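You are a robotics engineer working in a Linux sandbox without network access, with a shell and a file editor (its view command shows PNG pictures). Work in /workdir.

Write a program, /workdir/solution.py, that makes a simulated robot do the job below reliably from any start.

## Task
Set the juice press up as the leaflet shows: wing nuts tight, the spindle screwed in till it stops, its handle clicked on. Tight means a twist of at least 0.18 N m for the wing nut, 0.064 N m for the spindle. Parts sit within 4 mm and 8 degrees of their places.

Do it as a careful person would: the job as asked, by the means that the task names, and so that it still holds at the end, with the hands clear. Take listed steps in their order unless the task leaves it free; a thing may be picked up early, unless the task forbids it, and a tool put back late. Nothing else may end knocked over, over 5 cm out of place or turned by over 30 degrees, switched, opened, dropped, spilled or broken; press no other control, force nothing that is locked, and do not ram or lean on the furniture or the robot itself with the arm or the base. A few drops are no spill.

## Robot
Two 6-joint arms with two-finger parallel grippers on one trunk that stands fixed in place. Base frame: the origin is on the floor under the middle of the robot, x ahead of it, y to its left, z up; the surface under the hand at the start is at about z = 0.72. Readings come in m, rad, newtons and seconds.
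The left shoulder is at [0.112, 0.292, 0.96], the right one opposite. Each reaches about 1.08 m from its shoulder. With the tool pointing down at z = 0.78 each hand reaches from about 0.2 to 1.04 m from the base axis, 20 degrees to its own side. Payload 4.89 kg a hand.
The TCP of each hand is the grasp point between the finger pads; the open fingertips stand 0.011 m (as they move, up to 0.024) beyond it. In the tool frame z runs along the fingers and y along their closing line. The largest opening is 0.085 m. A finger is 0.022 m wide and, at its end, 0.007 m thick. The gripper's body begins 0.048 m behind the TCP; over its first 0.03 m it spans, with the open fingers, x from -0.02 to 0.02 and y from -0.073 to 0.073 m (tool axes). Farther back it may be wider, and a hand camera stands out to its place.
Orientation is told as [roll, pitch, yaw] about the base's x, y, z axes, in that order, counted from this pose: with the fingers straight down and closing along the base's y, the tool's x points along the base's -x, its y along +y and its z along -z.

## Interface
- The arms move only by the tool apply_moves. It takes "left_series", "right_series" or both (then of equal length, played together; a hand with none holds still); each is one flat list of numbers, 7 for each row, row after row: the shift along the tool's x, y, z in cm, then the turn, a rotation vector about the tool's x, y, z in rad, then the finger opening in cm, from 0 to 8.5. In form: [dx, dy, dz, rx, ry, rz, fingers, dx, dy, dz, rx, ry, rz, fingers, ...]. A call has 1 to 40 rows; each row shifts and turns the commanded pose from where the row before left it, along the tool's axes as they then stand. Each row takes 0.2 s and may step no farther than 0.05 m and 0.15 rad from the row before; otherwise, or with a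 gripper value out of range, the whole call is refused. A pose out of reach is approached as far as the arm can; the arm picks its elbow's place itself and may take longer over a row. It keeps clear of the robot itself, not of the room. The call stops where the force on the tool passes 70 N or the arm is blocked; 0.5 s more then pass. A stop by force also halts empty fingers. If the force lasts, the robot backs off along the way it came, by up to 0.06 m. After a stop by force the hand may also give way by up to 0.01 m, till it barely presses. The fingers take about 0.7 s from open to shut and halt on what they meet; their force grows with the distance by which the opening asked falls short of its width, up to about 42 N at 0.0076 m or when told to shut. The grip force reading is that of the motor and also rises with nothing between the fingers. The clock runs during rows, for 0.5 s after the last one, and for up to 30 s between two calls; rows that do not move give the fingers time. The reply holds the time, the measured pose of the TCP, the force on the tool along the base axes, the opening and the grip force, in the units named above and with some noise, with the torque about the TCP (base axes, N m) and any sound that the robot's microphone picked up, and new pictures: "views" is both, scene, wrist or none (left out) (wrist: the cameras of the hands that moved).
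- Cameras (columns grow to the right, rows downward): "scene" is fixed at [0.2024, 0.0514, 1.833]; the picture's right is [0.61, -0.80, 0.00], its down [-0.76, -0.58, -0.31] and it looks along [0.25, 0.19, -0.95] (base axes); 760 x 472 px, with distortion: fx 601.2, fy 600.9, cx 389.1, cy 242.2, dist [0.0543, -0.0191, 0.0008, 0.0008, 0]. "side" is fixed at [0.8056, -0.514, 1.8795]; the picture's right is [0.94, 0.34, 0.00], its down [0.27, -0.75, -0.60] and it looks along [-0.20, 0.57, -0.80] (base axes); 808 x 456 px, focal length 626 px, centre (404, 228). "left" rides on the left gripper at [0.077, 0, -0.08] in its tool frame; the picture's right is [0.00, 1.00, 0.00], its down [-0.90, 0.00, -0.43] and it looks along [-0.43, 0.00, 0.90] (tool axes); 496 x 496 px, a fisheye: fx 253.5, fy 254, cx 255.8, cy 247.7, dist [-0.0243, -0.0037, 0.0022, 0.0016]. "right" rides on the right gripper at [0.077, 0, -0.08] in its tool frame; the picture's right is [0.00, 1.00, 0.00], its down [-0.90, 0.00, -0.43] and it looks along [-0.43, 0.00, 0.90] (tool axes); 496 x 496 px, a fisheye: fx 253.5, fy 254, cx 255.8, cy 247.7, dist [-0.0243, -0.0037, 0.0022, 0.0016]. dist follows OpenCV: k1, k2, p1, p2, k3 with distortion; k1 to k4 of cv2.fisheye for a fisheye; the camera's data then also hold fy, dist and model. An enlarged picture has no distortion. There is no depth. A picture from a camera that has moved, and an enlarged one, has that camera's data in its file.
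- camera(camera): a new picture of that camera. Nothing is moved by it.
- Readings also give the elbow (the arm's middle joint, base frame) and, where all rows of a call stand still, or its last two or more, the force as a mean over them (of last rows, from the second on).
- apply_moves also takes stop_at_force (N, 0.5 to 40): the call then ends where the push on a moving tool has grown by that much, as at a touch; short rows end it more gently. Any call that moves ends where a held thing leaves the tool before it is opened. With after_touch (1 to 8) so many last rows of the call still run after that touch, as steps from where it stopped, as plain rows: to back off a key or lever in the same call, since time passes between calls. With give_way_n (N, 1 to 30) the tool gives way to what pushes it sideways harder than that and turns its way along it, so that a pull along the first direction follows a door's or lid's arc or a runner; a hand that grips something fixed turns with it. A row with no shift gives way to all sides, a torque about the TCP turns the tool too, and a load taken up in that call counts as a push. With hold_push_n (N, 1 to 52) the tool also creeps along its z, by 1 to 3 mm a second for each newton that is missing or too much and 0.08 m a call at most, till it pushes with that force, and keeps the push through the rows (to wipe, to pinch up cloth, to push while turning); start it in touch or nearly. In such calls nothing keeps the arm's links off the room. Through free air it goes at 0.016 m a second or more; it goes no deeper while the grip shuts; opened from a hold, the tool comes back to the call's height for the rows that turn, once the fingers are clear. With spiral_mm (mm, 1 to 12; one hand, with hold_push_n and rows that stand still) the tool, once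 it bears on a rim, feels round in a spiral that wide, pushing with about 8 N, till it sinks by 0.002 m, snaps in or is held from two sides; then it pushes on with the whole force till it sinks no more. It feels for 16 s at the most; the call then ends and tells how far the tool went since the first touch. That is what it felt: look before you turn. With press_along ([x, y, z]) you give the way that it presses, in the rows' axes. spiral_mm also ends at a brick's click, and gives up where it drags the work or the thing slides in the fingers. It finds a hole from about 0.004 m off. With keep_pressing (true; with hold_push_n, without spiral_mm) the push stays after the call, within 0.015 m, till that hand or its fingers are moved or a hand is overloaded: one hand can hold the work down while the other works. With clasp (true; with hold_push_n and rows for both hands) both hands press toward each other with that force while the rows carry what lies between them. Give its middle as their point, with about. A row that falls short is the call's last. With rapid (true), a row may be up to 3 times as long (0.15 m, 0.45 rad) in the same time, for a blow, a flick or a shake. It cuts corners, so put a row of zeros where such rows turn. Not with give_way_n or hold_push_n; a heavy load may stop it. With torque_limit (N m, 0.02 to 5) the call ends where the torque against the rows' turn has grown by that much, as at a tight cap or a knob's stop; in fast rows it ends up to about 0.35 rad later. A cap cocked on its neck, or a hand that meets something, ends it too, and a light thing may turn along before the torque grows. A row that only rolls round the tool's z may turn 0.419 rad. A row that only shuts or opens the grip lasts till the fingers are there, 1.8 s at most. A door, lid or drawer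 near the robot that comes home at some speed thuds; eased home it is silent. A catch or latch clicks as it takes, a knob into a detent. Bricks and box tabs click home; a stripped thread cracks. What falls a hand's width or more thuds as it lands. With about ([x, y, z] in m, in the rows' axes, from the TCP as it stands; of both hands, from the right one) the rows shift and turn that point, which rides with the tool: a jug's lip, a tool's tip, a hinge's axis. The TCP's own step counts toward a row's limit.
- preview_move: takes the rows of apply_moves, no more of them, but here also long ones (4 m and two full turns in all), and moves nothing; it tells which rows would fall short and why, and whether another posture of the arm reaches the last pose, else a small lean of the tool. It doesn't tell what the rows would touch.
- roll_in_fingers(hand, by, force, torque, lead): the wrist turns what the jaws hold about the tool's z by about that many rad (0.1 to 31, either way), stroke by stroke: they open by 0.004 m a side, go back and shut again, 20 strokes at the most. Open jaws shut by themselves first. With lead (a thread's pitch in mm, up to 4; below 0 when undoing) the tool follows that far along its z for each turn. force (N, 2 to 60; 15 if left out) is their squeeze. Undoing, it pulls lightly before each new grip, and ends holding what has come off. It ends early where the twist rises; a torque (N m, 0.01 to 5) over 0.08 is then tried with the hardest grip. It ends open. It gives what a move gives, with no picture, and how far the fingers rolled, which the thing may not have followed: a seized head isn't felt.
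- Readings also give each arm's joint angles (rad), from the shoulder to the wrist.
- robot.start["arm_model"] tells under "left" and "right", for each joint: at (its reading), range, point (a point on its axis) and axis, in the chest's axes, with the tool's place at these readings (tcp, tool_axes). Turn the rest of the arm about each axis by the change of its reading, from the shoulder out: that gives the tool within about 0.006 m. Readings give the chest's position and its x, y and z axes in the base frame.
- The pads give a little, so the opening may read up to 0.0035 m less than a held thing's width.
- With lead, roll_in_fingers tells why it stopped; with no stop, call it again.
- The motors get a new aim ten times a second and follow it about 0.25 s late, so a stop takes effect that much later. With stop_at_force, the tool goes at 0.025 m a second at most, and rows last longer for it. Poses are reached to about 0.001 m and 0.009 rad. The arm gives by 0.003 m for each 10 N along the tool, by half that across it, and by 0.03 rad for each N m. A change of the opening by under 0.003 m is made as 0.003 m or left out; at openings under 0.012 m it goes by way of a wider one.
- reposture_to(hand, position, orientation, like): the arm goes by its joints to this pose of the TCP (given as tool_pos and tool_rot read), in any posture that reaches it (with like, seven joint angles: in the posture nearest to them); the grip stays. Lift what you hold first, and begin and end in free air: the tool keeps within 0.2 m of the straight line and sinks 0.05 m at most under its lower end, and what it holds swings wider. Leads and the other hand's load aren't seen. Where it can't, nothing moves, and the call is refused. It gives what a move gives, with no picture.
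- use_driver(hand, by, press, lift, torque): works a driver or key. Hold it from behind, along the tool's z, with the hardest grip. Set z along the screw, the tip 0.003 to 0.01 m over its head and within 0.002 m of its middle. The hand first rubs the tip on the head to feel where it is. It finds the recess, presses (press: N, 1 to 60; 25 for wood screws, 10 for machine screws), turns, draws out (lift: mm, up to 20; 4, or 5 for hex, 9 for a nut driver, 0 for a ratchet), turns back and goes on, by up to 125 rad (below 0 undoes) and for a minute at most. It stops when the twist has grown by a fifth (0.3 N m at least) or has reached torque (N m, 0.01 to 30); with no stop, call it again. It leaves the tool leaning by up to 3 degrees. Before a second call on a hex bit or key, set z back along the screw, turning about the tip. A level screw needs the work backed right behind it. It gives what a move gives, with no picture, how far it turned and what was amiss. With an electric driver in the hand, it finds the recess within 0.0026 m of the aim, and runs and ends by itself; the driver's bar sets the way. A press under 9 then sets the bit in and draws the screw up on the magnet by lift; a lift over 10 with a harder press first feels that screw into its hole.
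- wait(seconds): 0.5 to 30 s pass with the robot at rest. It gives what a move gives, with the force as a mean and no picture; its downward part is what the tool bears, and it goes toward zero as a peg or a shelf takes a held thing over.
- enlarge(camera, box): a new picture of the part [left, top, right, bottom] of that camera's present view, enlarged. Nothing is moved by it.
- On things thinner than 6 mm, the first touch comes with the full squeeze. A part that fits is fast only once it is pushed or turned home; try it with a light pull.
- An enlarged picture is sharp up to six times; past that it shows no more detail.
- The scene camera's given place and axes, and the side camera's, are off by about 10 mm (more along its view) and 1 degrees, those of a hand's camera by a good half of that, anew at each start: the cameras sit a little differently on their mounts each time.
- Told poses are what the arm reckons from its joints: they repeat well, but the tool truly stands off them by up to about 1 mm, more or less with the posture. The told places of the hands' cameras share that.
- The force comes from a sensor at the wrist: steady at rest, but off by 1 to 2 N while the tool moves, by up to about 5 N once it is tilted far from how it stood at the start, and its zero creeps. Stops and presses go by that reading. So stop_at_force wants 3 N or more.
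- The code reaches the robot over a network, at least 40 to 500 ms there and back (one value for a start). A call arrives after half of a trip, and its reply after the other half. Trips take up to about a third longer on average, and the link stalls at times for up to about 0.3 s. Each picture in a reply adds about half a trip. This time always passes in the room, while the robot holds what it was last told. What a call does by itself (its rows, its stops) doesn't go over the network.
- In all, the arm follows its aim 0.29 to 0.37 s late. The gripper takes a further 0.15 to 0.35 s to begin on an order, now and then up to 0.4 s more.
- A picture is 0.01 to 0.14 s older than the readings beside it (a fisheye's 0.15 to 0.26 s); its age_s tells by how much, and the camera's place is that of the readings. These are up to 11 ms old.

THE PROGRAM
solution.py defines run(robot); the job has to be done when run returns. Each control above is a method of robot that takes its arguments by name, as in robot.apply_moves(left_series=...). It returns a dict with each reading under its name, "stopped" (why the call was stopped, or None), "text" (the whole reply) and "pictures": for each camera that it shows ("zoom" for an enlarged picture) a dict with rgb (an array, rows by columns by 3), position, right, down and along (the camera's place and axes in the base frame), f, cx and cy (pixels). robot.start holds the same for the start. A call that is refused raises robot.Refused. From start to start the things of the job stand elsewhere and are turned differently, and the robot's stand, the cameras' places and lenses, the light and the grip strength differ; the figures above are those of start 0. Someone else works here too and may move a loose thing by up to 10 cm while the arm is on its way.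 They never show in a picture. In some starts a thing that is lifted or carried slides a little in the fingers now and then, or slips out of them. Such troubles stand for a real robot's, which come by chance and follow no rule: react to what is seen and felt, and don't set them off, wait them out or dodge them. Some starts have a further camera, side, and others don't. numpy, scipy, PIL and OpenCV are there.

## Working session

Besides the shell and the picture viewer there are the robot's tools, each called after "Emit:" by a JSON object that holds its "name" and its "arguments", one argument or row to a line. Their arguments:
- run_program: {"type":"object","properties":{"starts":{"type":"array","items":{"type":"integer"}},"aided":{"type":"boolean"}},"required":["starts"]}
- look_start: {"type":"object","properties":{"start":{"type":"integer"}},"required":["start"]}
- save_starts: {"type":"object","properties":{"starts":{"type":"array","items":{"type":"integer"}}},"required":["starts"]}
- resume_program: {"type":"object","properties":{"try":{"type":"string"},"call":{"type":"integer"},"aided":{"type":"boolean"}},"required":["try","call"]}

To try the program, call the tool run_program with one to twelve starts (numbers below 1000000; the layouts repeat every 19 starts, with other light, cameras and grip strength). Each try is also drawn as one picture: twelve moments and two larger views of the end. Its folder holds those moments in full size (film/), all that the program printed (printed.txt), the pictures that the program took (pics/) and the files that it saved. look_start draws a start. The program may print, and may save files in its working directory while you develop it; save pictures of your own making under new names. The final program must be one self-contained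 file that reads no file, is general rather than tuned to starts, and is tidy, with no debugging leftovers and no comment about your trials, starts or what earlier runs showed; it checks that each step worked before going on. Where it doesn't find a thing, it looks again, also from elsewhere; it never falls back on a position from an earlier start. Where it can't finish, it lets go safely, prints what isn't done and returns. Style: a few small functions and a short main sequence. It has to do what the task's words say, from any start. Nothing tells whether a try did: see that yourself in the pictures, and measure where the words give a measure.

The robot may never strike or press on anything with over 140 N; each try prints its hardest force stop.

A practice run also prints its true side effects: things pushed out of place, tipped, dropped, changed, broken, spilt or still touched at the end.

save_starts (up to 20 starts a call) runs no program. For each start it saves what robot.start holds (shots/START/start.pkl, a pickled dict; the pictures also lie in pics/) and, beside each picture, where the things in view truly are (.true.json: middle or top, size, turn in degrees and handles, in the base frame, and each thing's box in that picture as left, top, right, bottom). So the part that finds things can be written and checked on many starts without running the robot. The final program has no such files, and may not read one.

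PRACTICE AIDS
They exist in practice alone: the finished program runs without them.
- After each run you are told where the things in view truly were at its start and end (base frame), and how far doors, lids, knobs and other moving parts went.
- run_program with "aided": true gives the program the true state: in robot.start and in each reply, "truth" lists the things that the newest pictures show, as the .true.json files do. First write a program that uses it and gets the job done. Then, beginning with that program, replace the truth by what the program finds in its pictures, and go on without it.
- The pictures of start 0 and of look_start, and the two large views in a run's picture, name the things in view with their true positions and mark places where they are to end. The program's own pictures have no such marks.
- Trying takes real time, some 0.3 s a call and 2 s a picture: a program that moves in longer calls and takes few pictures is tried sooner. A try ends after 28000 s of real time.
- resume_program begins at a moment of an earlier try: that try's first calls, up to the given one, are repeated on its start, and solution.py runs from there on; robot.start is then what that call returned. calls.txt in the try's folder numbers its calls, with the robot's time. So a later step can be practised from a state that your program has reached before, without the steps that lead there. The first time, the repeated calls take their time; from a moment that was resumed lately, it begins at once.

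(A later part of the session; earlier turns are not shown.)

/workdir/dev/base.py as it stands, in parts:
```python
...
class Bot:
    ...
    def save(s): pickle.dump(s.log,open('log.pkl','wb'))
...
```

Emit:
{"name": "run_program", "arguments": {
  "starts": [121,122,123,124,125,126,127,128,129,130,131,132]
}}

```text
start 121: the program ran to its end; ended at 2928 s after 507 calls; force stops 0; side effects: none; picture: runs/033_start121/film.png
truly, at the start (base frame, m): juice beaker middle [0.438, 0.496, 0.741], turned 45.0 degrees; juice pan middle [0.738, 0.434, 0.732], turned -80.0 degrees; drain disc middle [0.428, 0.103, 0.725], turned 45.0 degrees; press basket middle [0.52, 0.383, 0.757], turned 106.0 degrees; pressing plate middle [0.601, 0.496, 0.736], turned -180.0 degrees; cross beam middle [0.734, 0.087, 0.74], turned 40.0 degrees; washer middle [0.545, 0.032, 0.738], turned -90.0 degrees; washer middle [0.545, -0.033, 0.738], turned -90.0 degrees; wing nut middle [0.763, -0.027, 0.736], turned 144.0 degrees; wing nut middle [0.752, -0.089, 0.736], turned -125.0 degrees; spindle middle [0.635, -0.093, 0.784], turned -90.0 degrees; press handle middle [0.446, 0.236, 0.729], turned -144.0 degrees; cone sieve middle [0.62, -0.214, 0.76], turned 89.0 degrees; auger middle [0.54, -0.264, 0.76], turned -96.0 degrees; parts board middle [0.668, -0.028, 0.74], turned -90.0 degrees
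truly, at the end (base frame, m): juice beaker middle [-0.181, -0.185, 0.021], turned -132.0 degrees; juice pan middle [0.738, 0.434, 0.732], turned -80.0 degrees; drain disc middle [0.428, 0.103, 0.725], turned 45.0 degrees; press basket middle [0.52, 0.383, 0.757], turned 106.0 degrees; pressing plate middle [0.601, 0.496, 0.736], turned -180.0 degrees; cross beam middle [0.734, 0.087, 0.74], turned 40.0 degrees; washer middle [0.545, 0.032, 0.738], turned -90.0 degrees; washer middle [0.545, -0.033, 0.738], turned -90.0 degrees; wing nut middle [0.763, -0.027, 0.736], turned 144.0 degrees; wing nut middle [0.752, -0.089, 0.736], turned -125.0 degrees; spindle middle [0.635, -0.093, 0.784], turned -90.0 degrees; press handle middle [0.446, 0.236, 0.729], turned -144.0 degrees
beaker, attempt 1: the arm did not arrive: stopped in row 20 (left hand): the held thing left the tool; the commanded pose is now the measured one
beaker, attempt 2: the beaker is not in the hand
beaker, attempt 3: the beaker was not found
beaker, attempt 4: the beaker was not found
beaker, attempt 5: the beaker was not found
beaker, attempt 6: the beaker was not found
beaker, attempt 7: the beaker was not found
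Stopped: the beaker could not be fitted. Not fitted: beaker, pan, drain disc, basket, pressing plate, cross beam, washer, washer, wing nut, wing nut, spindle, handle

start 122: the program ran to its end; ended at 1442 s after 641 calls; force stops 0; side effects: none; picture: runs/033_start122/film.png
truly, at the start (base frame, m): juice beaker middle [0.446, 0.442, 0.741], turned 20.0 degrees; juice pan middle [0.788, 0.416, 0.732], turned -86.0 degrees; drain disc middle [0.491, -0.033, 0.725], turned 178.0 degrees; press basket middle [0.504, 0.265, 0.757], turned -48.0 degrees; pressing plate middle [0.58, 0.399, 0.736], turned -148.0 degrees; cross beam middle [0.84, -0.028, 0.751], turned -90.0 degrees; washer middle [0.595, 0.032, 0.738], turned -90.0 degrees; washer middle [0.595, -0.033, 0.738], turned -90.0 degrees; wing nut middle [0.791, -0.041, 0.736], turned 49.0 degrees; wing nut middle [0.553, 0.027, 0.728], turned -101.0 degrees; spindle middle [0.685, -0.093, 0.784], turned -90.0 degrees; press handle middle [0.725, 0.067, 0.737], turned 28.0 degrees
truly, at the end (base frame, m): juice beaker middle [0.633, 0.212, 0.753], turned -54.0 degrees; juice pan middle [0.711, 0.211, 0.794], turned -90.0 degrees; drain disc middle [0.725, 0.212, 0.791], turned 74.0 degrees; press basket middle [0.725, 0.212, 0.828], turned -48.0 degrees; pressing plate middle [0.725, 0.213, 0.865], turned -91.0 degrees; cross beam middle [0.725, 0.212, 0.928], turned 90.0 degrees; washer middle [0.725, 0.29, 0.932], turned 0.0 degrees; washer middle [0.725, 0.135, 0.932], turned 179.0 degrees; wing nut middle [0.725, 0.29, 0.944], turned 179.0 degrees; wing nut middle [0.725, 0.134, 0.944], turned 46.0 degrees; spindle middle [0.725, 0.212, 0.939], turned 59.0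 degrees; press handle middle [0.725, 0.212, 0.993], turned -90.0 degrees
wing nut, attempt 1: the fingers met something beside the wing nut
wing nut, attempt 1: the arm did not arrive: stopped in row 20 (left hand): the held thing left the tool; the commanded pose is now the measured one
wing nut, attempt 2: the wing nut is not in the hand
The juice press is set up.

start 123: the program ran to its end; ended at 1227 s after 565 calls; force stops 0; side effects: none; picture: runs/033_start123/film.png
truly, at the start (base frame, m): juice beaker middle [0.358, 0.287, 0.741], turned 56.0 degrees; juice pan middle [0.666, 0.5, 0.732], turned 55.0 degrees; drain disc middle [0.556, 0.076, 0.733], turned -172.0 degrees; press basket middle [0.474, 0.44, 0.757], turned -55.0 degrees; pressing plate middle [0.486, 0.561, 0.736], turned 91.0 degrees; cross beam middle [0.645, 0.117, 0.748], turned -35.0 degrees; washer middle [0.495, 0.082, 0.738], turned -90.0 degrees; washer middle [0.495, 0.017, 0.738], turned -90.0 degrees; wing nut middle [0.642, -0.004, 0.736], turned 109.0 degrees; wing nut middle [0.452, 0.249, 0.728], turned -52.0 degrees; spindle middle [0.585, -0.043, 0.784], turned -90.0 degrees; press handle middle [0.368, 0.061, 0.729], turned 130.0 degrees; parts board middle [0.618, 0.022, 0.74], turned -90.0 degrees; cone sieve middle [0.57, -0.164, 0.76], turned 89.0 degrees; mill seal middle [0.66, -0.14, 0.76], turned -13.0 degrees; brass collar middle [0.645, -0.195, 0.76], turned -124.0 degrees
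truly, at the end (base frame, m): juice beaker middle [0.534, 0.261, 0.753], turned -32.0 degrees; juice pan middle [0.611, 0.262, 0.794], turned -89.0 degrees; drain disc middle [0.625, 0.262, 0.791], turned -53.0 degrees; press basket middle [0.625, 0.262, 0.828], turned -173.0 degrees; pressing plate middle [0.626, 0.262, 0.865], turned 1.0 degrees; cross beam middle [0.625, 0.263, 0.928], turned -90.0 degrees; washer middle [0.625, 0.34, 0.932], turned 0.0 degrees; washer middle [0.625, 0.184, 0.932], turned -180.0 degrees; wing nut middle [0.625, 0.184, 0.944], turned 45.0 degrees; wing nut middle [0.625, 0.34, 0.944], turned -117.0 degrees; spindle middle [0.625, 0.263, 0.939], turned 61.0 degrees; press handle middle [0.625, 0.263, 0.993], turned 90.0 degrees
wing nut, attempt 1: the wing nut slid in the fingers
The juice press is set up.

start 124: the program ran to its end; ended at 1244 s after 526 calls; force stops 0; side effects: none; picture: runs/033_start124/film.png
truly, at the start (base frame, m): juice beaker middle [0.616, 0.48, 0.741], turned -100.0 degrees; juice pan middle [0.927, 0.421, 0.732], turned -108.0 degrees; drain disc middle [0.651, -0.127, 0.725], turned -6.0 degrees; press basket middle [0.671, 0.263, 0.757], turned 148.0 degrees; pressing plate middle [0.782, 0.447, 0.736], turned 86.0 degrees; cross beam middle [0.959, 0.089, 0.743], turned 83.0 degrees; washer middle [0.745, 0.032, 0.738], turned -90.0 degrees; washer middle [0.745, -0.033, 0.738], turned -90.0 degrees; wing nut middle [0.605, 0.081, 0.728], turned 163.0 degrees; wing nut middle [0.889, -0.005, 0.736], turned -162.0 degrees; spindle middle [0.835, -0.093, 0.784], turned -90.0 degrees; press handle middle [0.869, 0.074, 0.737], turned -47.0 degrees
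truly, at the end (base frame, m): juice beaker middle [0.784, 0.211, 0.753], turned 126.0 degrees; juice pan middle [0.861, 0.211, 0.794], turned -90.0 degrees; drain disc middle [0.875, 0.212, 0.791], turned 139.0 degrees; press basket middle [0.876, 0.212, 0.828], turned -122.0 degrees; pressing plate middle [0.875, 0.211, 0.865], turned -168.0 degrees; cross beam middle [0.874, 0.212, 0.928], turned -90.0 degrees; washer middle [0.874, 0.29, 0.932], turned 0.0 degrees; washer middle [0.875, 0.134, 0.932], turned 120.0 degrees; wing nut middle [0.875, 0.134, 0.944], turned -30.0 degrees; wing nut middle [0.875, 0.29, 0.944], turned 108.0 degrees; spindle middle [0.874, 0.212, 0.939], turned -62.0 degrees; press handle middle [0.874, 0.212, 0.993], turned -90.0 degrees
The juice press is set up.

start 125: the program ran to its end; ended at 1308 s after 548 calls; force stops 0; side effects: none; picture: runs/033_start125/film.png
truly, at the start (base frame, m): juice beaker middle [0.434, 0.278, 0.741], turned 124.0 degrees; juice pan middle [0.68, 0.388, 0.732], turned -93.0 degrees; drain disc middle [0.668, 0.045, 0.733], turned 175.0 degrees; press basket middle [0.532, 0.389, 0.757], turned -59.0 degrees; pressing plate middle [0.75, 0.518, 0.736], turned -117.0 degrees; cross beam middle [0.831, -0.068, 0.747], turned -2.0 degrees; washer middle [0.532, 0.037, 0.738], turned -91.0 degrees; washer middle [0.531, -0.028, 0.738], turned -91.0 degrees; wing nut middle [0.795, -0.117, 0.736], turned -57.0 degrees; wing nut middle [0.399, 0.148, 0.728], turned -115.0 degrees; spindle middle [0.62, -0.089, 0.784], turned -91.0 degrees; press handle middle [0.766, 0.225, 0.734], turned 40.0 degrees; parts board middle [0.654, -0.024, 0.74], turned -91.0 degrees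; cone sieve middle [0.62, -0.214, 0.76], turned 89.0 degrees; mill seal middle [0.71, -0.19, 0.76], turned -13.0 degrees; auger middle [0.54, -0.264, 0.76], turned -96.0 degrees
truly, at the end (base frame, m): juice beaker middle [0.584, 0.212, 0.753], turned 35.0 degrees; juice pan middle [0.661, 0.213, 0.794], turned -87.0 degrees; drain disc middle [0.675, 0.212, 0.791], turned -140.0 degrees; press basket middle [0.675, 0.212, 0.828], turned -58.0 degrees; pressing plate middle [0.675, 0.212, 0.865], turned -26.0 degrees; cross beam middle [0.675, 0.212, 0.928], turned -90.0 degrees; washer middle [0.675, 0.291, 0.932], turned 14.0 degrees; washer middle [0.675, 0.135, 0.932], turned 165.0 degrees; wing nut middle [0.675, 0.134, 0.944], turned -89.0 degrees; wing nut middle [0.675, 0.29, 0.944], turned -180.0 degrees; spindle middle [0.675, 0.212, 0.939], turned 0.0 degrees; press handle middle [0.675, 0.212, 0.993], turned -90.0 degrees
The juice press is set up.

start 126: the program ran to its end; ended at 1420 s after 617 calls; force stops 0; side effects: none; picture: runs/033_start126/film.png
truly, at the start (base frame, m): juice beaker middle [0.516, 0.586, 0.741], turned -102.0 degrees; juice pan middle [0.75, 0.493, 0.732], turned -91.0 degrees; drain disc middle [0.608, 0.482, 0.725], turned 46.0 degrees; press basket middle [0.452, 0.472, 0.757], turned -114.0 degrees; pressing plate middle [0.69, 0.613, 0.736], turned -88.0 degrees; cross beam middle [0.782, 0.176, 0.745], turned 105.0 degrees; washer middle [0.545, 0.132, 0.738], turned -90.0 degrees; washer middle [0.545, 0.067, 0.738], turned -90.0 degrees; wing nut middle [0.539, 0.0, 0.736], turned 24.0 degrees; wing nut middle [0.422, 0.165, 0.728], turned -123.0 degrees; spindle middle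 [0.635, 0.007, 0.784], turned -90.0 degrees; press handle middle [0.69, 0.138, 0.737], turned -124.0 degrees; auger middle [0.54, -0.164, 0.76], turned -96.0 degrees; cone sieve middle [0.62, -0.114, 0.76], turned 89.0 degrees
truly, at the end (base frame, m): juice beaker middle [0.584, 0.313, 0.753], turned -179.0 degrees; juice pan middle [0.662, 0.312, 0.794], turned -90.0 degrees; drain disc middle [0.675, 0.312, 0.791], turned 65.0 degrees; press basket middle [0.675, 0.311, 0.828], turned -141.0 degrees; pressing plate middle [0.674, 0.311, 0.865], turned 176.0 degrees; cross beam middle [0.675, 0.312, 0.928], turned -90.0 degrees; washer middle [0.675, 0.39, 0.932], turned -179.0 degrees; washer middle [0.674, 0.234, 0.932], turned -164.0 degrees; wing nut middle [0.675, 0.234, 0.944], turned 62.0 degrees; wing nut middle [0.675, 0.39, 0.944], turned -100.0 degrees; spindle middle [0.675, 0.312, 0.939], turned 30.0 degrees; press handle middle [0.675, 0.312, 0.993], turned -90.0 degrees
pan, attempt 1: the arm did not arrive: stopped in row 10 (left hand): the held thing left the tool; the commanded pose is now the measured one
pan, attempt 2: the pan is not in the hand
pressing plate, attempt 1: the pressing plate did not come free
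pressing plate, attempt 2: the pressing plate is not in the hand
wing nut, attempt 1: the arm did not arrive: stopped in row 13 (left hand): the held thing left the tool; the commanded pose is now the measured one
wing nut, attempt 2: the wing nut is not in the hand
wing nut, attempt 3: the wing nut cannot be reached
The juice press is set up.

start 127: the program ran to its end; ended at 1242 s after 535 calls; force stops 0; side effects: none; picture: runs/033_start127/film.png
truly, at the start (base frame, m): juice beaker middle [0.566, 0.542, 0.741], turned 6.0 degrees; juice pan middle [0.707, 0.555, 0.732], turned -99.0 degrees; drain disc middle [0.527, 0.227, 0.73], turned -81.0 degrees; press basket middle [0.512, 0.342, 0.757], turned 29.0 degrees; pressing plate middle [0.651, 0.687, 0.736], turned 21.0 degrees; cross beam middle [0.809, 0.099, 0.751], turned 84.0 degrees; washer middle [0.555, 0.167, 0.738], turned -87.0 degrees; washer middle [0.559, 0.102, 0.738], turned -87.0 degrees; wing nut middle [0.831, 0.335, 0.728], turned -144.0 degrees; wing nut middle [0.648, 0.212, 0.736], turned 125.0 degrees; spindle middle [0.651, 0.046, 0.784], turned -87.0 degrees; press handle middle [0.566, 0.031, 0.737], turned 10.0 degrees
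truly, at the end (base frame, m): juice beaker middle [0.634, 0.363, 0.753], turned -98.0 degrees; juice pan middle [0.711, 0.363, 0.794], turned -90.0 degrees; drain disc middle [0.725, 0.363, 0.791], turned 131.0 degrees; press basket middle [0.725, 0.363, 0.828], turned -58.0 degrees; pressing plate middle [0.724, 0.363, 0.865], turned -41.0 degrees; cross beam middle [0.724, 0.362, 0.928], turned 90.0 degrees; washer middle [0.725, 0.44, 0.932], turned -177.0 degrees; washer middle [0.725, 0.284, 0.932], turned -161.0 degrees; wing nut middle [0.725, 0.284, 0.944], turned 63.0 degrees; wing nut middle [0.725, 0.44, 0.944], turned 78.0 degrees; spindle middle [0.724, 0.362, 0.939], turned 32.0 degrees; press handle middle [0.724, 0.362, 0.993], turned 90.0 degrees
The juice press is set up.

start 128: the program ran to its end; ended at 1281 s after 536 calls; force stops 0; side effects: none; picture: runs/033_start128/film.png
truly, at the start (base frame, m): juice beaker middle [0.443, 0.576, 0.741], turned 157.0 degrees; juice pan middle [0.71, 0.478, 0.732], turned 27.0 degrees; drain disc middle [0.459, 0.177, 0.725], turned -170.0 degrees; press basket middle [0.424, 0.404, 0.757], turned 144.0 degrees; pressing plate middle [0.743, 0.637, 0.736], turned -126.0 degrees; cross beam middle [0.775, 0.113, 0.751], turned -77.0 degrees; washer middle [0.545, 0.132, 0.738], turned -90.0 degrees; washer middle [0.545, 0.067, 0.738], turned -90.0 degrees; wing nut middle [0.586, 0.182, 0.728], turned -67.0 degrees; wing nut middle [0.464, 0.097, 0.728], turned 170.0 degrees; spindle middle [0.635, 0.007, 0.784], turned -90.0 degrees; press handle middle [0.694, 0.141, 0.737], turned 87.0 degrees; cone sieve middle [0.62, -0.114, 0.76], turned 89.0 degrees; auger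 middle [0.54, -0.164, 0.76], turned -96.0 degrees
truly, at the end (base frame, m): juice beaker middle [0.584, 0.312, 0.753], turned 69.0 degrees; juice pan middle [0.662, 0.312, 0.794], turned -90.0 degrees; drain disc middle [0.675, 0.312, 0.791], turned 11.0 degrees; press basket middle [0.675, 0.312, 0.828], turned 27.0 degrees; pressing plate middle [0.675, 0.312, 0.865], turned -35.0 degrees; cross beam middle [0.675, 0.312, 0.928], turned 90.0 degrees; washer middle [0.675, 0.39, 0.932], turned -179.0 degrees; washer middle [0.674, 0.235, 0.932], turned -159.0 degrees; wing nut middle [0.675, 0.39, 0.944], turned 77.0 degrees; wing nut middle [0.675, 0.234, 0.944], turned -90.0 degrees; spindle middle [0.675, 0.312, 0.939], turned 16.0 degrees; press handle middle [0.675, 0.312, 0.993], turned 90.0 degrees
The juice press is set up.

start 129: the program ran to its end; ended at 1096 s after 527 calls; force stops 0; side effects: none; picture: runs/033_start129/film.png
truly, at the start (base frame, m): juice beaker middle [0.596, 0.522, 0.741], turned -78.0 degrees; juice pan middle [0.862, 0.514, 0.732], turned 0.0 degrees; drain disc middle [0.719, 0.06, 0.733], turned 170.0 degrees; press basket middle [0.587, 0.205, 0.757], turned 57.0 degrees; pressing plate middle [0.42, 0.405, 0.736], turned -159.0 degrees; cross beam middle [0.89, 0.022, 0.751], turned -90.0 degrees; washer middle [0.645, 0.082, 0.738], turned -90.0 degrees; washer middle [0.645, 0.017, 0.738], turned -90.0 degrees; wing nut middle [0.886, 0.199, 0.728], turned 138.0 degrees; wing nut middle [0.846, 0.051, 0.736], turned -71.0 degrees; spindle middle [0.735, -0.043, 0.784], turned -90.0 degrees; press handle middle [0.523, -0.035, 0.729], turned 138.0 degrees
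truly, at the end (base frame, m): juice beaker middle [0.684, 0.262, 0.753], turned -156.0 degrees; juice pan middle [0.761, 0.263, 0.794], turned -89.0 degrees; drain disc middle [0.775, 0.262, 0.791], turned -160.0 degrees; press basket middle [0.775, 0.261, 0.828], turned 43.0 degrees; pressing plate middle [0.775, 0.261, 0.865], turned -99.0 degrees; cross beam middle [0.774, 0.262, 0.928], turned 90.0 degrees; washer middle [0.774, 0.34, 0.932], turned 0.0 degrees; washer middle [0.775, 0.184, 0.932], turned -179.0 degrees; wing nut middle [0.775, 0.34, 0.944], turned 62.0 degrees; wing nut middle [0.775, 0.184, 0.944], turned 65.0 degrees; spindle middle [0.774, 0.262, 0.939], turned 60.0 degrees; press handle middle [0.774, 0.262, 0.993], turned 90.0 degrees
spindle, attempt 1: the spindle did not come free
spindle, attempt 2: the spindle is not in the hand
The juice press is set up.

start 130: the program ran to its end; ended at 1255 s after 545 calls; force stops 0; side effects: none; picture: runs/033_start130/film.png
truly, at the start (base frame, m): juice beaker middle [0.574, 0.413, 0.741], turned -45.0 degrees; juice pan middle [0.708, 0.391, 0.732], turned -84.0 degrees; drain disc middle [0.545, -0.094, 0.733], turned 165.0 degrees; press basket middle [0.424, 0.315, 0.757], turned 134.0 degrees; pressing plate middle [0.651, 0.525, 0.736], turned -124.0 degrees; cross beam middle [0.711, -0.016, 0.741], turned 168.0 degrees; washer middle [0.545, 0.032, 0.738], turned -90.0 degrees; washer middle [0.545, -0.033, 0.738], turned -90.0 degrees; wing nut middle [0.395, -0.117, 0.728], turned 114.0 degrees; wing nut middle [0.526, 0.303, 0.728], turned 176.0 degrees; spindle middle [0.635, -0.093, 0.784], turned -90.0 degrees; press handle middle [0.793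, 0.165, 0.729], turned 73.0 degrees; parts board middle [0.668, -0.028, 0.74], turned -90.0 degrees; cone sieve middle [0.62, -0.214, 0.76], turned 89.0 degrees; mill seal middle [0.71, -0.19, 0.76], turned -13.0 degrees
truly, at the end (base frame, m): juice beaker middle [0.585, 0.213, 0.753], turned -137.0 degrees; juice pan middle [0.662, 0.212, 0.794], turned -89.0 degrees; drain disc middle [0.675, 0.212, 0.791], turned 164.0 degrees; press basket middle [0.676, 0.212, 0.828], turned 163.0 degrees; pressing plate middle [0.675, 0.213, 0.865], turned -64.0 degrees; cross beam middle [0.675, 0.213, 0.928], turned 90.0 degrees; washer middle [0.674, 0.29, 0.932], turned 15.0 degrees; washer middle [0.674, 0.134, 0.932], turned 179.0 degrees; wing nut middle [0.675, 0.134, 0.944], turned 46.0 degrees; wing nut middle [0.675, 0.29, 0.944], turned 110.0 degrees; spindle middle [0.675, 0.213, 0.939], turned 59.0 degrees; press handle middle [0.675, 0.213, 0.993], turned -90.0 degrees
wing nut, attempt 1: the fingers met something beside the wing nut
wing nut, attempt 2: the fingers met something beside the wing nut
wing nut, attempt 3: the fingers met something beside the wing nut
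The juice press is set up.

start 131: the program ran to its end; ended at 1404 s after 576 calls; force stops 0; side effects: none; picture: runs/033_start131/film.png
truly, at the start (base frame, m): juice beaker middle [0.448, 0.486, 0.741], turned 103.0 degrees; juice pan middle [0.657, 0.398, 0.732], turned -87.0 degrees; drain disc middle [0.657, 0.067, 0.733], turned 49.0 degrees; press basket middle [0.383, 0.329, 0.757], turned 54.0 degrees; pressing plate middle [0.703, 0.529, 0.736], turned -170.0 degrees; cross beam middle [0.693, 0.045, 0.745], turned -119.0 degrees; washer middle [0.481, 0.031, 0.738], turned -90.0 degrees; washer middle [0.481, -0.034, 0.738], turned -90.0 degrees; wing nut middle [0.851, -0.101, 0.728], turned -35.0 degrees; wing nut middle [0.52, 0.026, 0.736], turned 60.0 degrees; spindle middle [0.571, -0.094, 0.784], turned -90.0 degrees; press handle middle [0.467, 0.125, 0.729], turned -86.0 degrees; parts board middle [0.604, -0.03, 0.74], turned -90.0 degrees; cone sieve middle [0.57, -0.214, 0.76], turned 89.0 degrees; auger middle [0.49, -0.264, 0.76], turned -96.0 degrees; mill seal middle [0.66, -0.19, 0.76], turned -13.0 degrees
truly, at the end (base frame, m): juice beaker middle [0.533, 0.213, 0.753], turned -6.0 degrees; juice pan middle [0.611, 0.212, 0.794], turned -90.0 degrees; drain disc middle [0.625, 0.213, 0.791], turned 170.0 degrees; press basket middle [0.626, 0.213, 0.828], turned -25.0 degrees; pressing plate middle [0.625, 0.212, 0.865], turned -65.0 degrees; cross beam middle [0.624, 0.212, 0.928], turned -90.0 degrees; washer middle [0.624, 0.29, 0.932], turned -75.0 degrees; washer middle [0.625, 0.134, 0.932], turned 179.0 degrees; wing nut middle [0.625, 0.134, 0.944], turned 46.0 degrees; wing nut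 middle [0.625, 0.29, 0.944], turned 58.0 degrees; spindle middle [0.624, 0.212, 0.939], turned 44.0 degrees; press handle middle [0.624, 0.212, 0.993], turned 90.0 degrees
pressing plate, attempt 1: the pressing plate is no longer there
The juice press is set up.

start 132: the program ran to its end; ended at 1438 s after 607 calls; force stops 0; side effects: none; picture: runs/033_start132/film.png
truly, at the start (base frame, m): juice beaker middle [0.434, 0.304, 0.741], turned 15.0 degrees; juice pan middle [0.663, 0.475, 0.732], turned -123.0 degrees; drain disc middle [0.365, 0.121, 0.725], turned 123.0 degrees; press basket middle [0.352, 0.547, 0.757], turned 143.0 degrees; pressing plate middle [0.487, 0.434, 0.736], turned 161.0 degrees; cross beam middle [0.786, -0.045, 0.744], turned 7.0 degrees; washer middle [0.495, 0.082, 0.738], turned -90.0 degrees; washer middle [0.495, 0.017, 0.738], turned -90.0 degrees; wing nut middle [0.6, -0.084, 0.729], turned 165.0 degrees; wing nut middle [0.536, 0.151, 0.73], turned 88.0 degrees; spindle middle [0.585, -0.043, 0.784], turned -90.0 degrees; press handle middle [0.349, 0.003, 0.729], turned 142.0 degrees
truly, at the end (base frame, m): juice beaker middle [0.535, 0.262, 0.753], turned -1.0 degrees; juice pan middle [0.611, 0.262, 0.794], turned -89.0 degrees; drain disc middle [0.625, 0.262, 0.791], turned -30.0 degrees; press basket middle [0.625, 0.262, 0.828], turned 53.0 degrees; pressing plate middle [0.625, 0.262, 0.865], turned -140.0 degrees; cross beam middle [0.624, 0.261, 0.928], turned 90.0 degrees; washer middle [0.625, 0.339, 0.932], turned -164.0 degrees; washer middle [0.625, 0.184, 0.932], turned -179.0 degrees; wing nut middle [0.625, 0.184, 0.944], turned 44.0 degrees; wing nut middle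 [0.625, 0.34, 0.944], turned 61.0 degrees; spindle middle [0.624, 0.261, 0.939], turned 5.0 degrees; press handle middle [0.624, 0.261, 0.993], turned 90.0 degrees
The juice press is set up.
```

View /workdir/runs/033_start121/film.png

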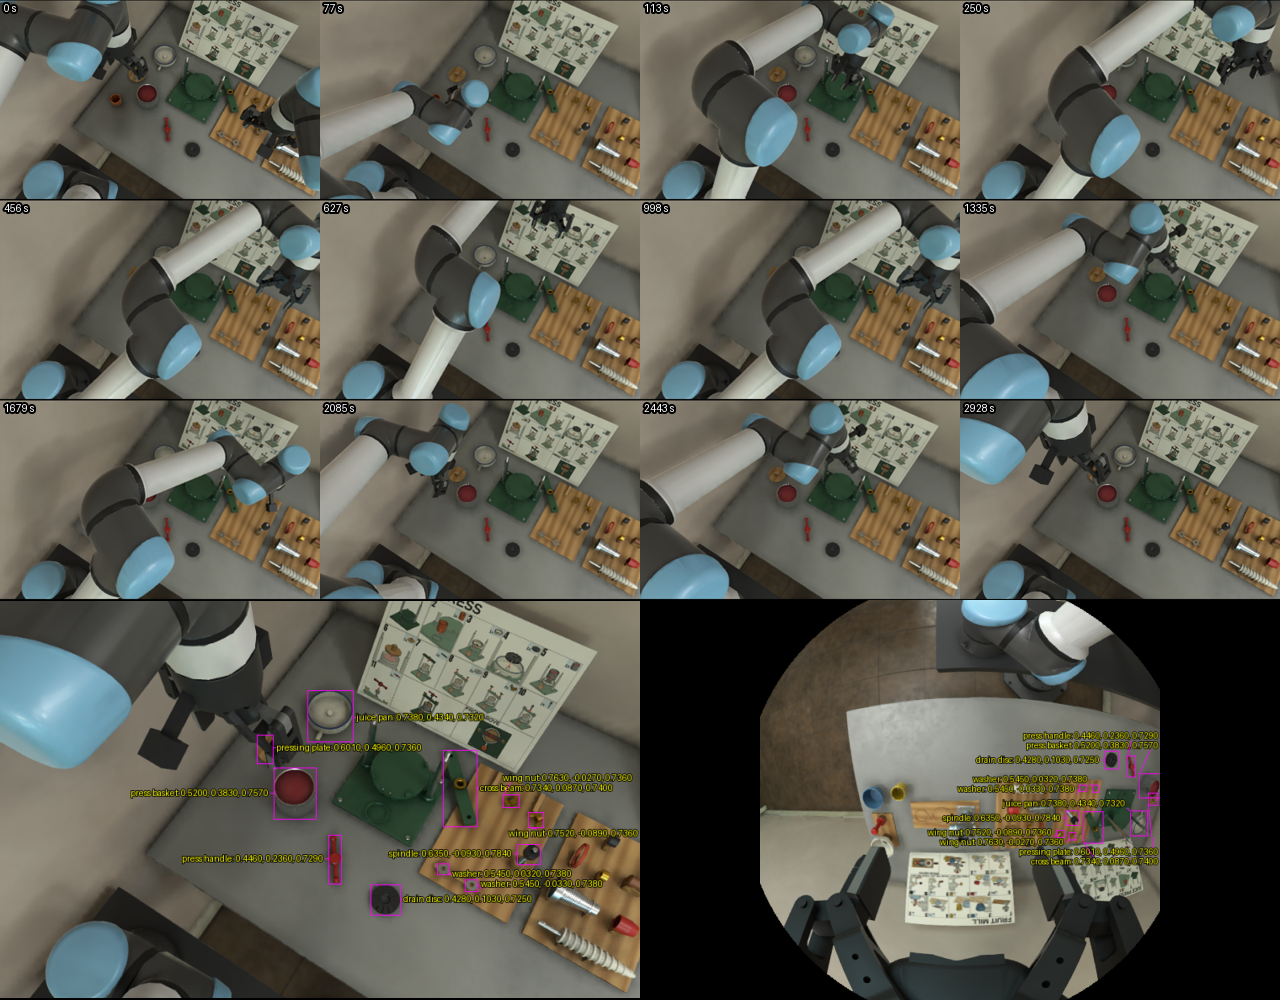

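```bash
cd /workdir; ls runs/033_start130; tail -12 runs/033_start130/calls.txt | cut -c1-220; sed -n 30,46p runs/033_start121/calls.txt | cut -c1-200; cmp solution.py runs/033_start130/solution.py && echo same
```

```text
calls.txt
film
film.png
pics
printed.txt
solution.py
534 1224.7 s enlarge
535 1226.8 s apply_moves
536 1229.7 s apply_moves
537 1231.4 s apply_moves
538 1235.3 s apply_moves
539 1235.5 s enlarge
540 1237.6 s apply_moves
541 1239.3 s apply_moves
542 1246.7 s apply_moves
543 1250.6 s apply_moves
544 1250.8 s enlarge
545 1255.3 s apply_moves
30 82.9 s apply_moves
31 88.1 s apply_moves
32 89.8 s apply_moves
33 90.1 s enlarge
34 92.3 s apply_moves
35 95.0 s apply_moves
36 95.3 s enlarge
37 100.5 s apply_moves
38 103.7 s apply_moves
39 104.0 s enlarge
40 106.2 s apply_moves
41 109.3 s apply_moves
42 112.6 s apply_moves
43 114.7 s apply_moves
44 115.0 s enlarge
45 120.8 s apply_moves
46 121.1 s enlarge
same
```

```bash
cd /workdir; ls runs/033_start130/film | tail -3; ls runs/033_start130/pics | tail -3; python - <<'E'
from PIL import Image, ImageDraw
import glob
W=320; out=Image.new('RGB',(4*W,3*W))
for i,s in enumerate(range(122,133)):
    f=sorted(glob.glob(f'/workdir/runs/033_start{s}/pics/*.png')+glob.glob(f'/workdir/runs/033_start{s}/pics/*.jpg'))[-1]
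    im=Image.open(f).convert('RGB').resize((W,W)); ImageDraw.Draw(im).text((4,4),str(s),fill=(255,255,0)); out.paste(im,(i%4*W,i//4*W))
out.save('/workdir/pics/m.png')
E
```

```text
09_977s.png
10_1086s.png
11_1255s.png
592_zoom.png
597_zoom.json
597_zoom.png
```

View /workdir/pics/m.png

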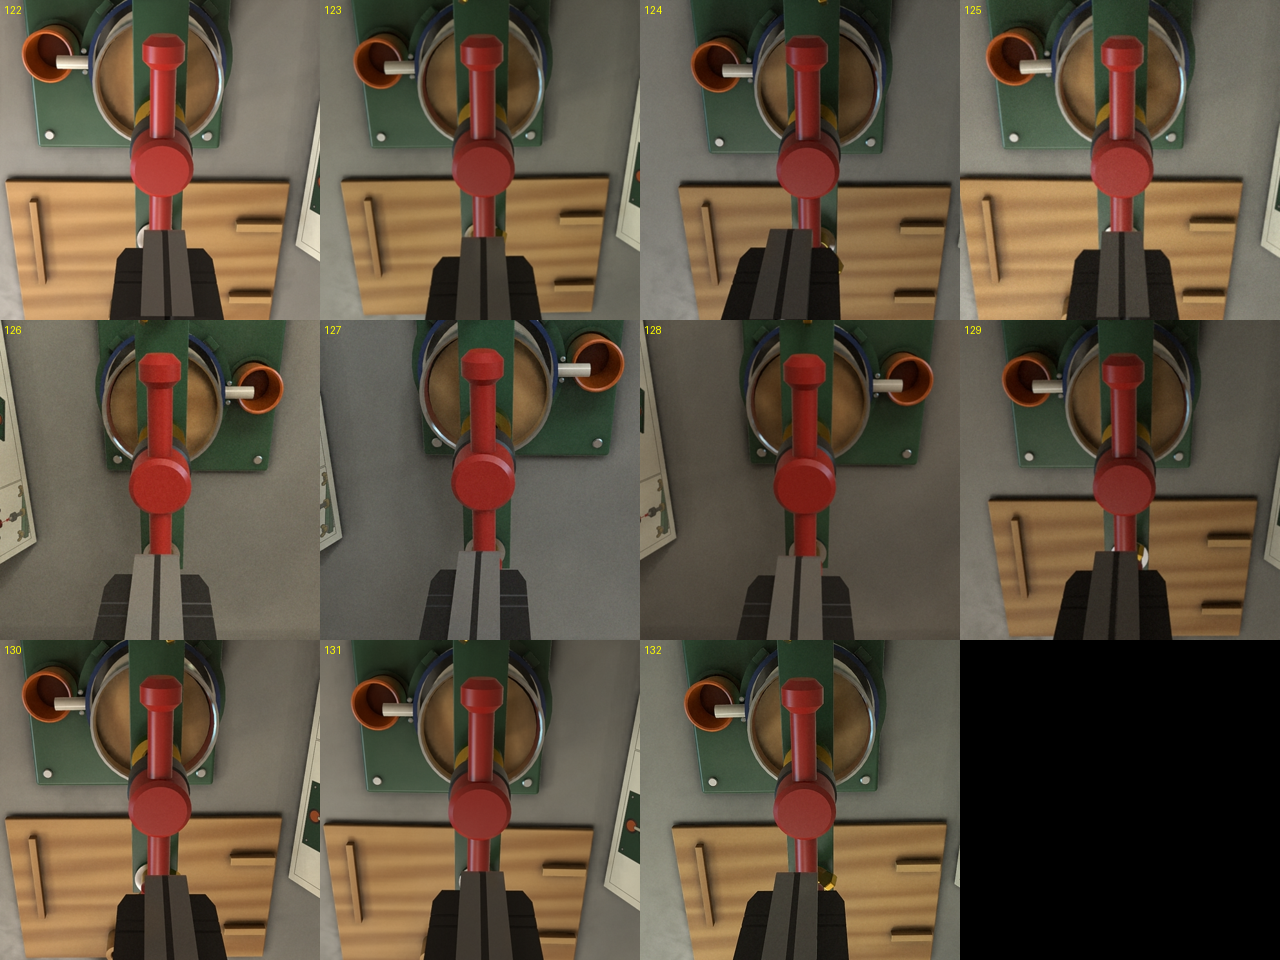

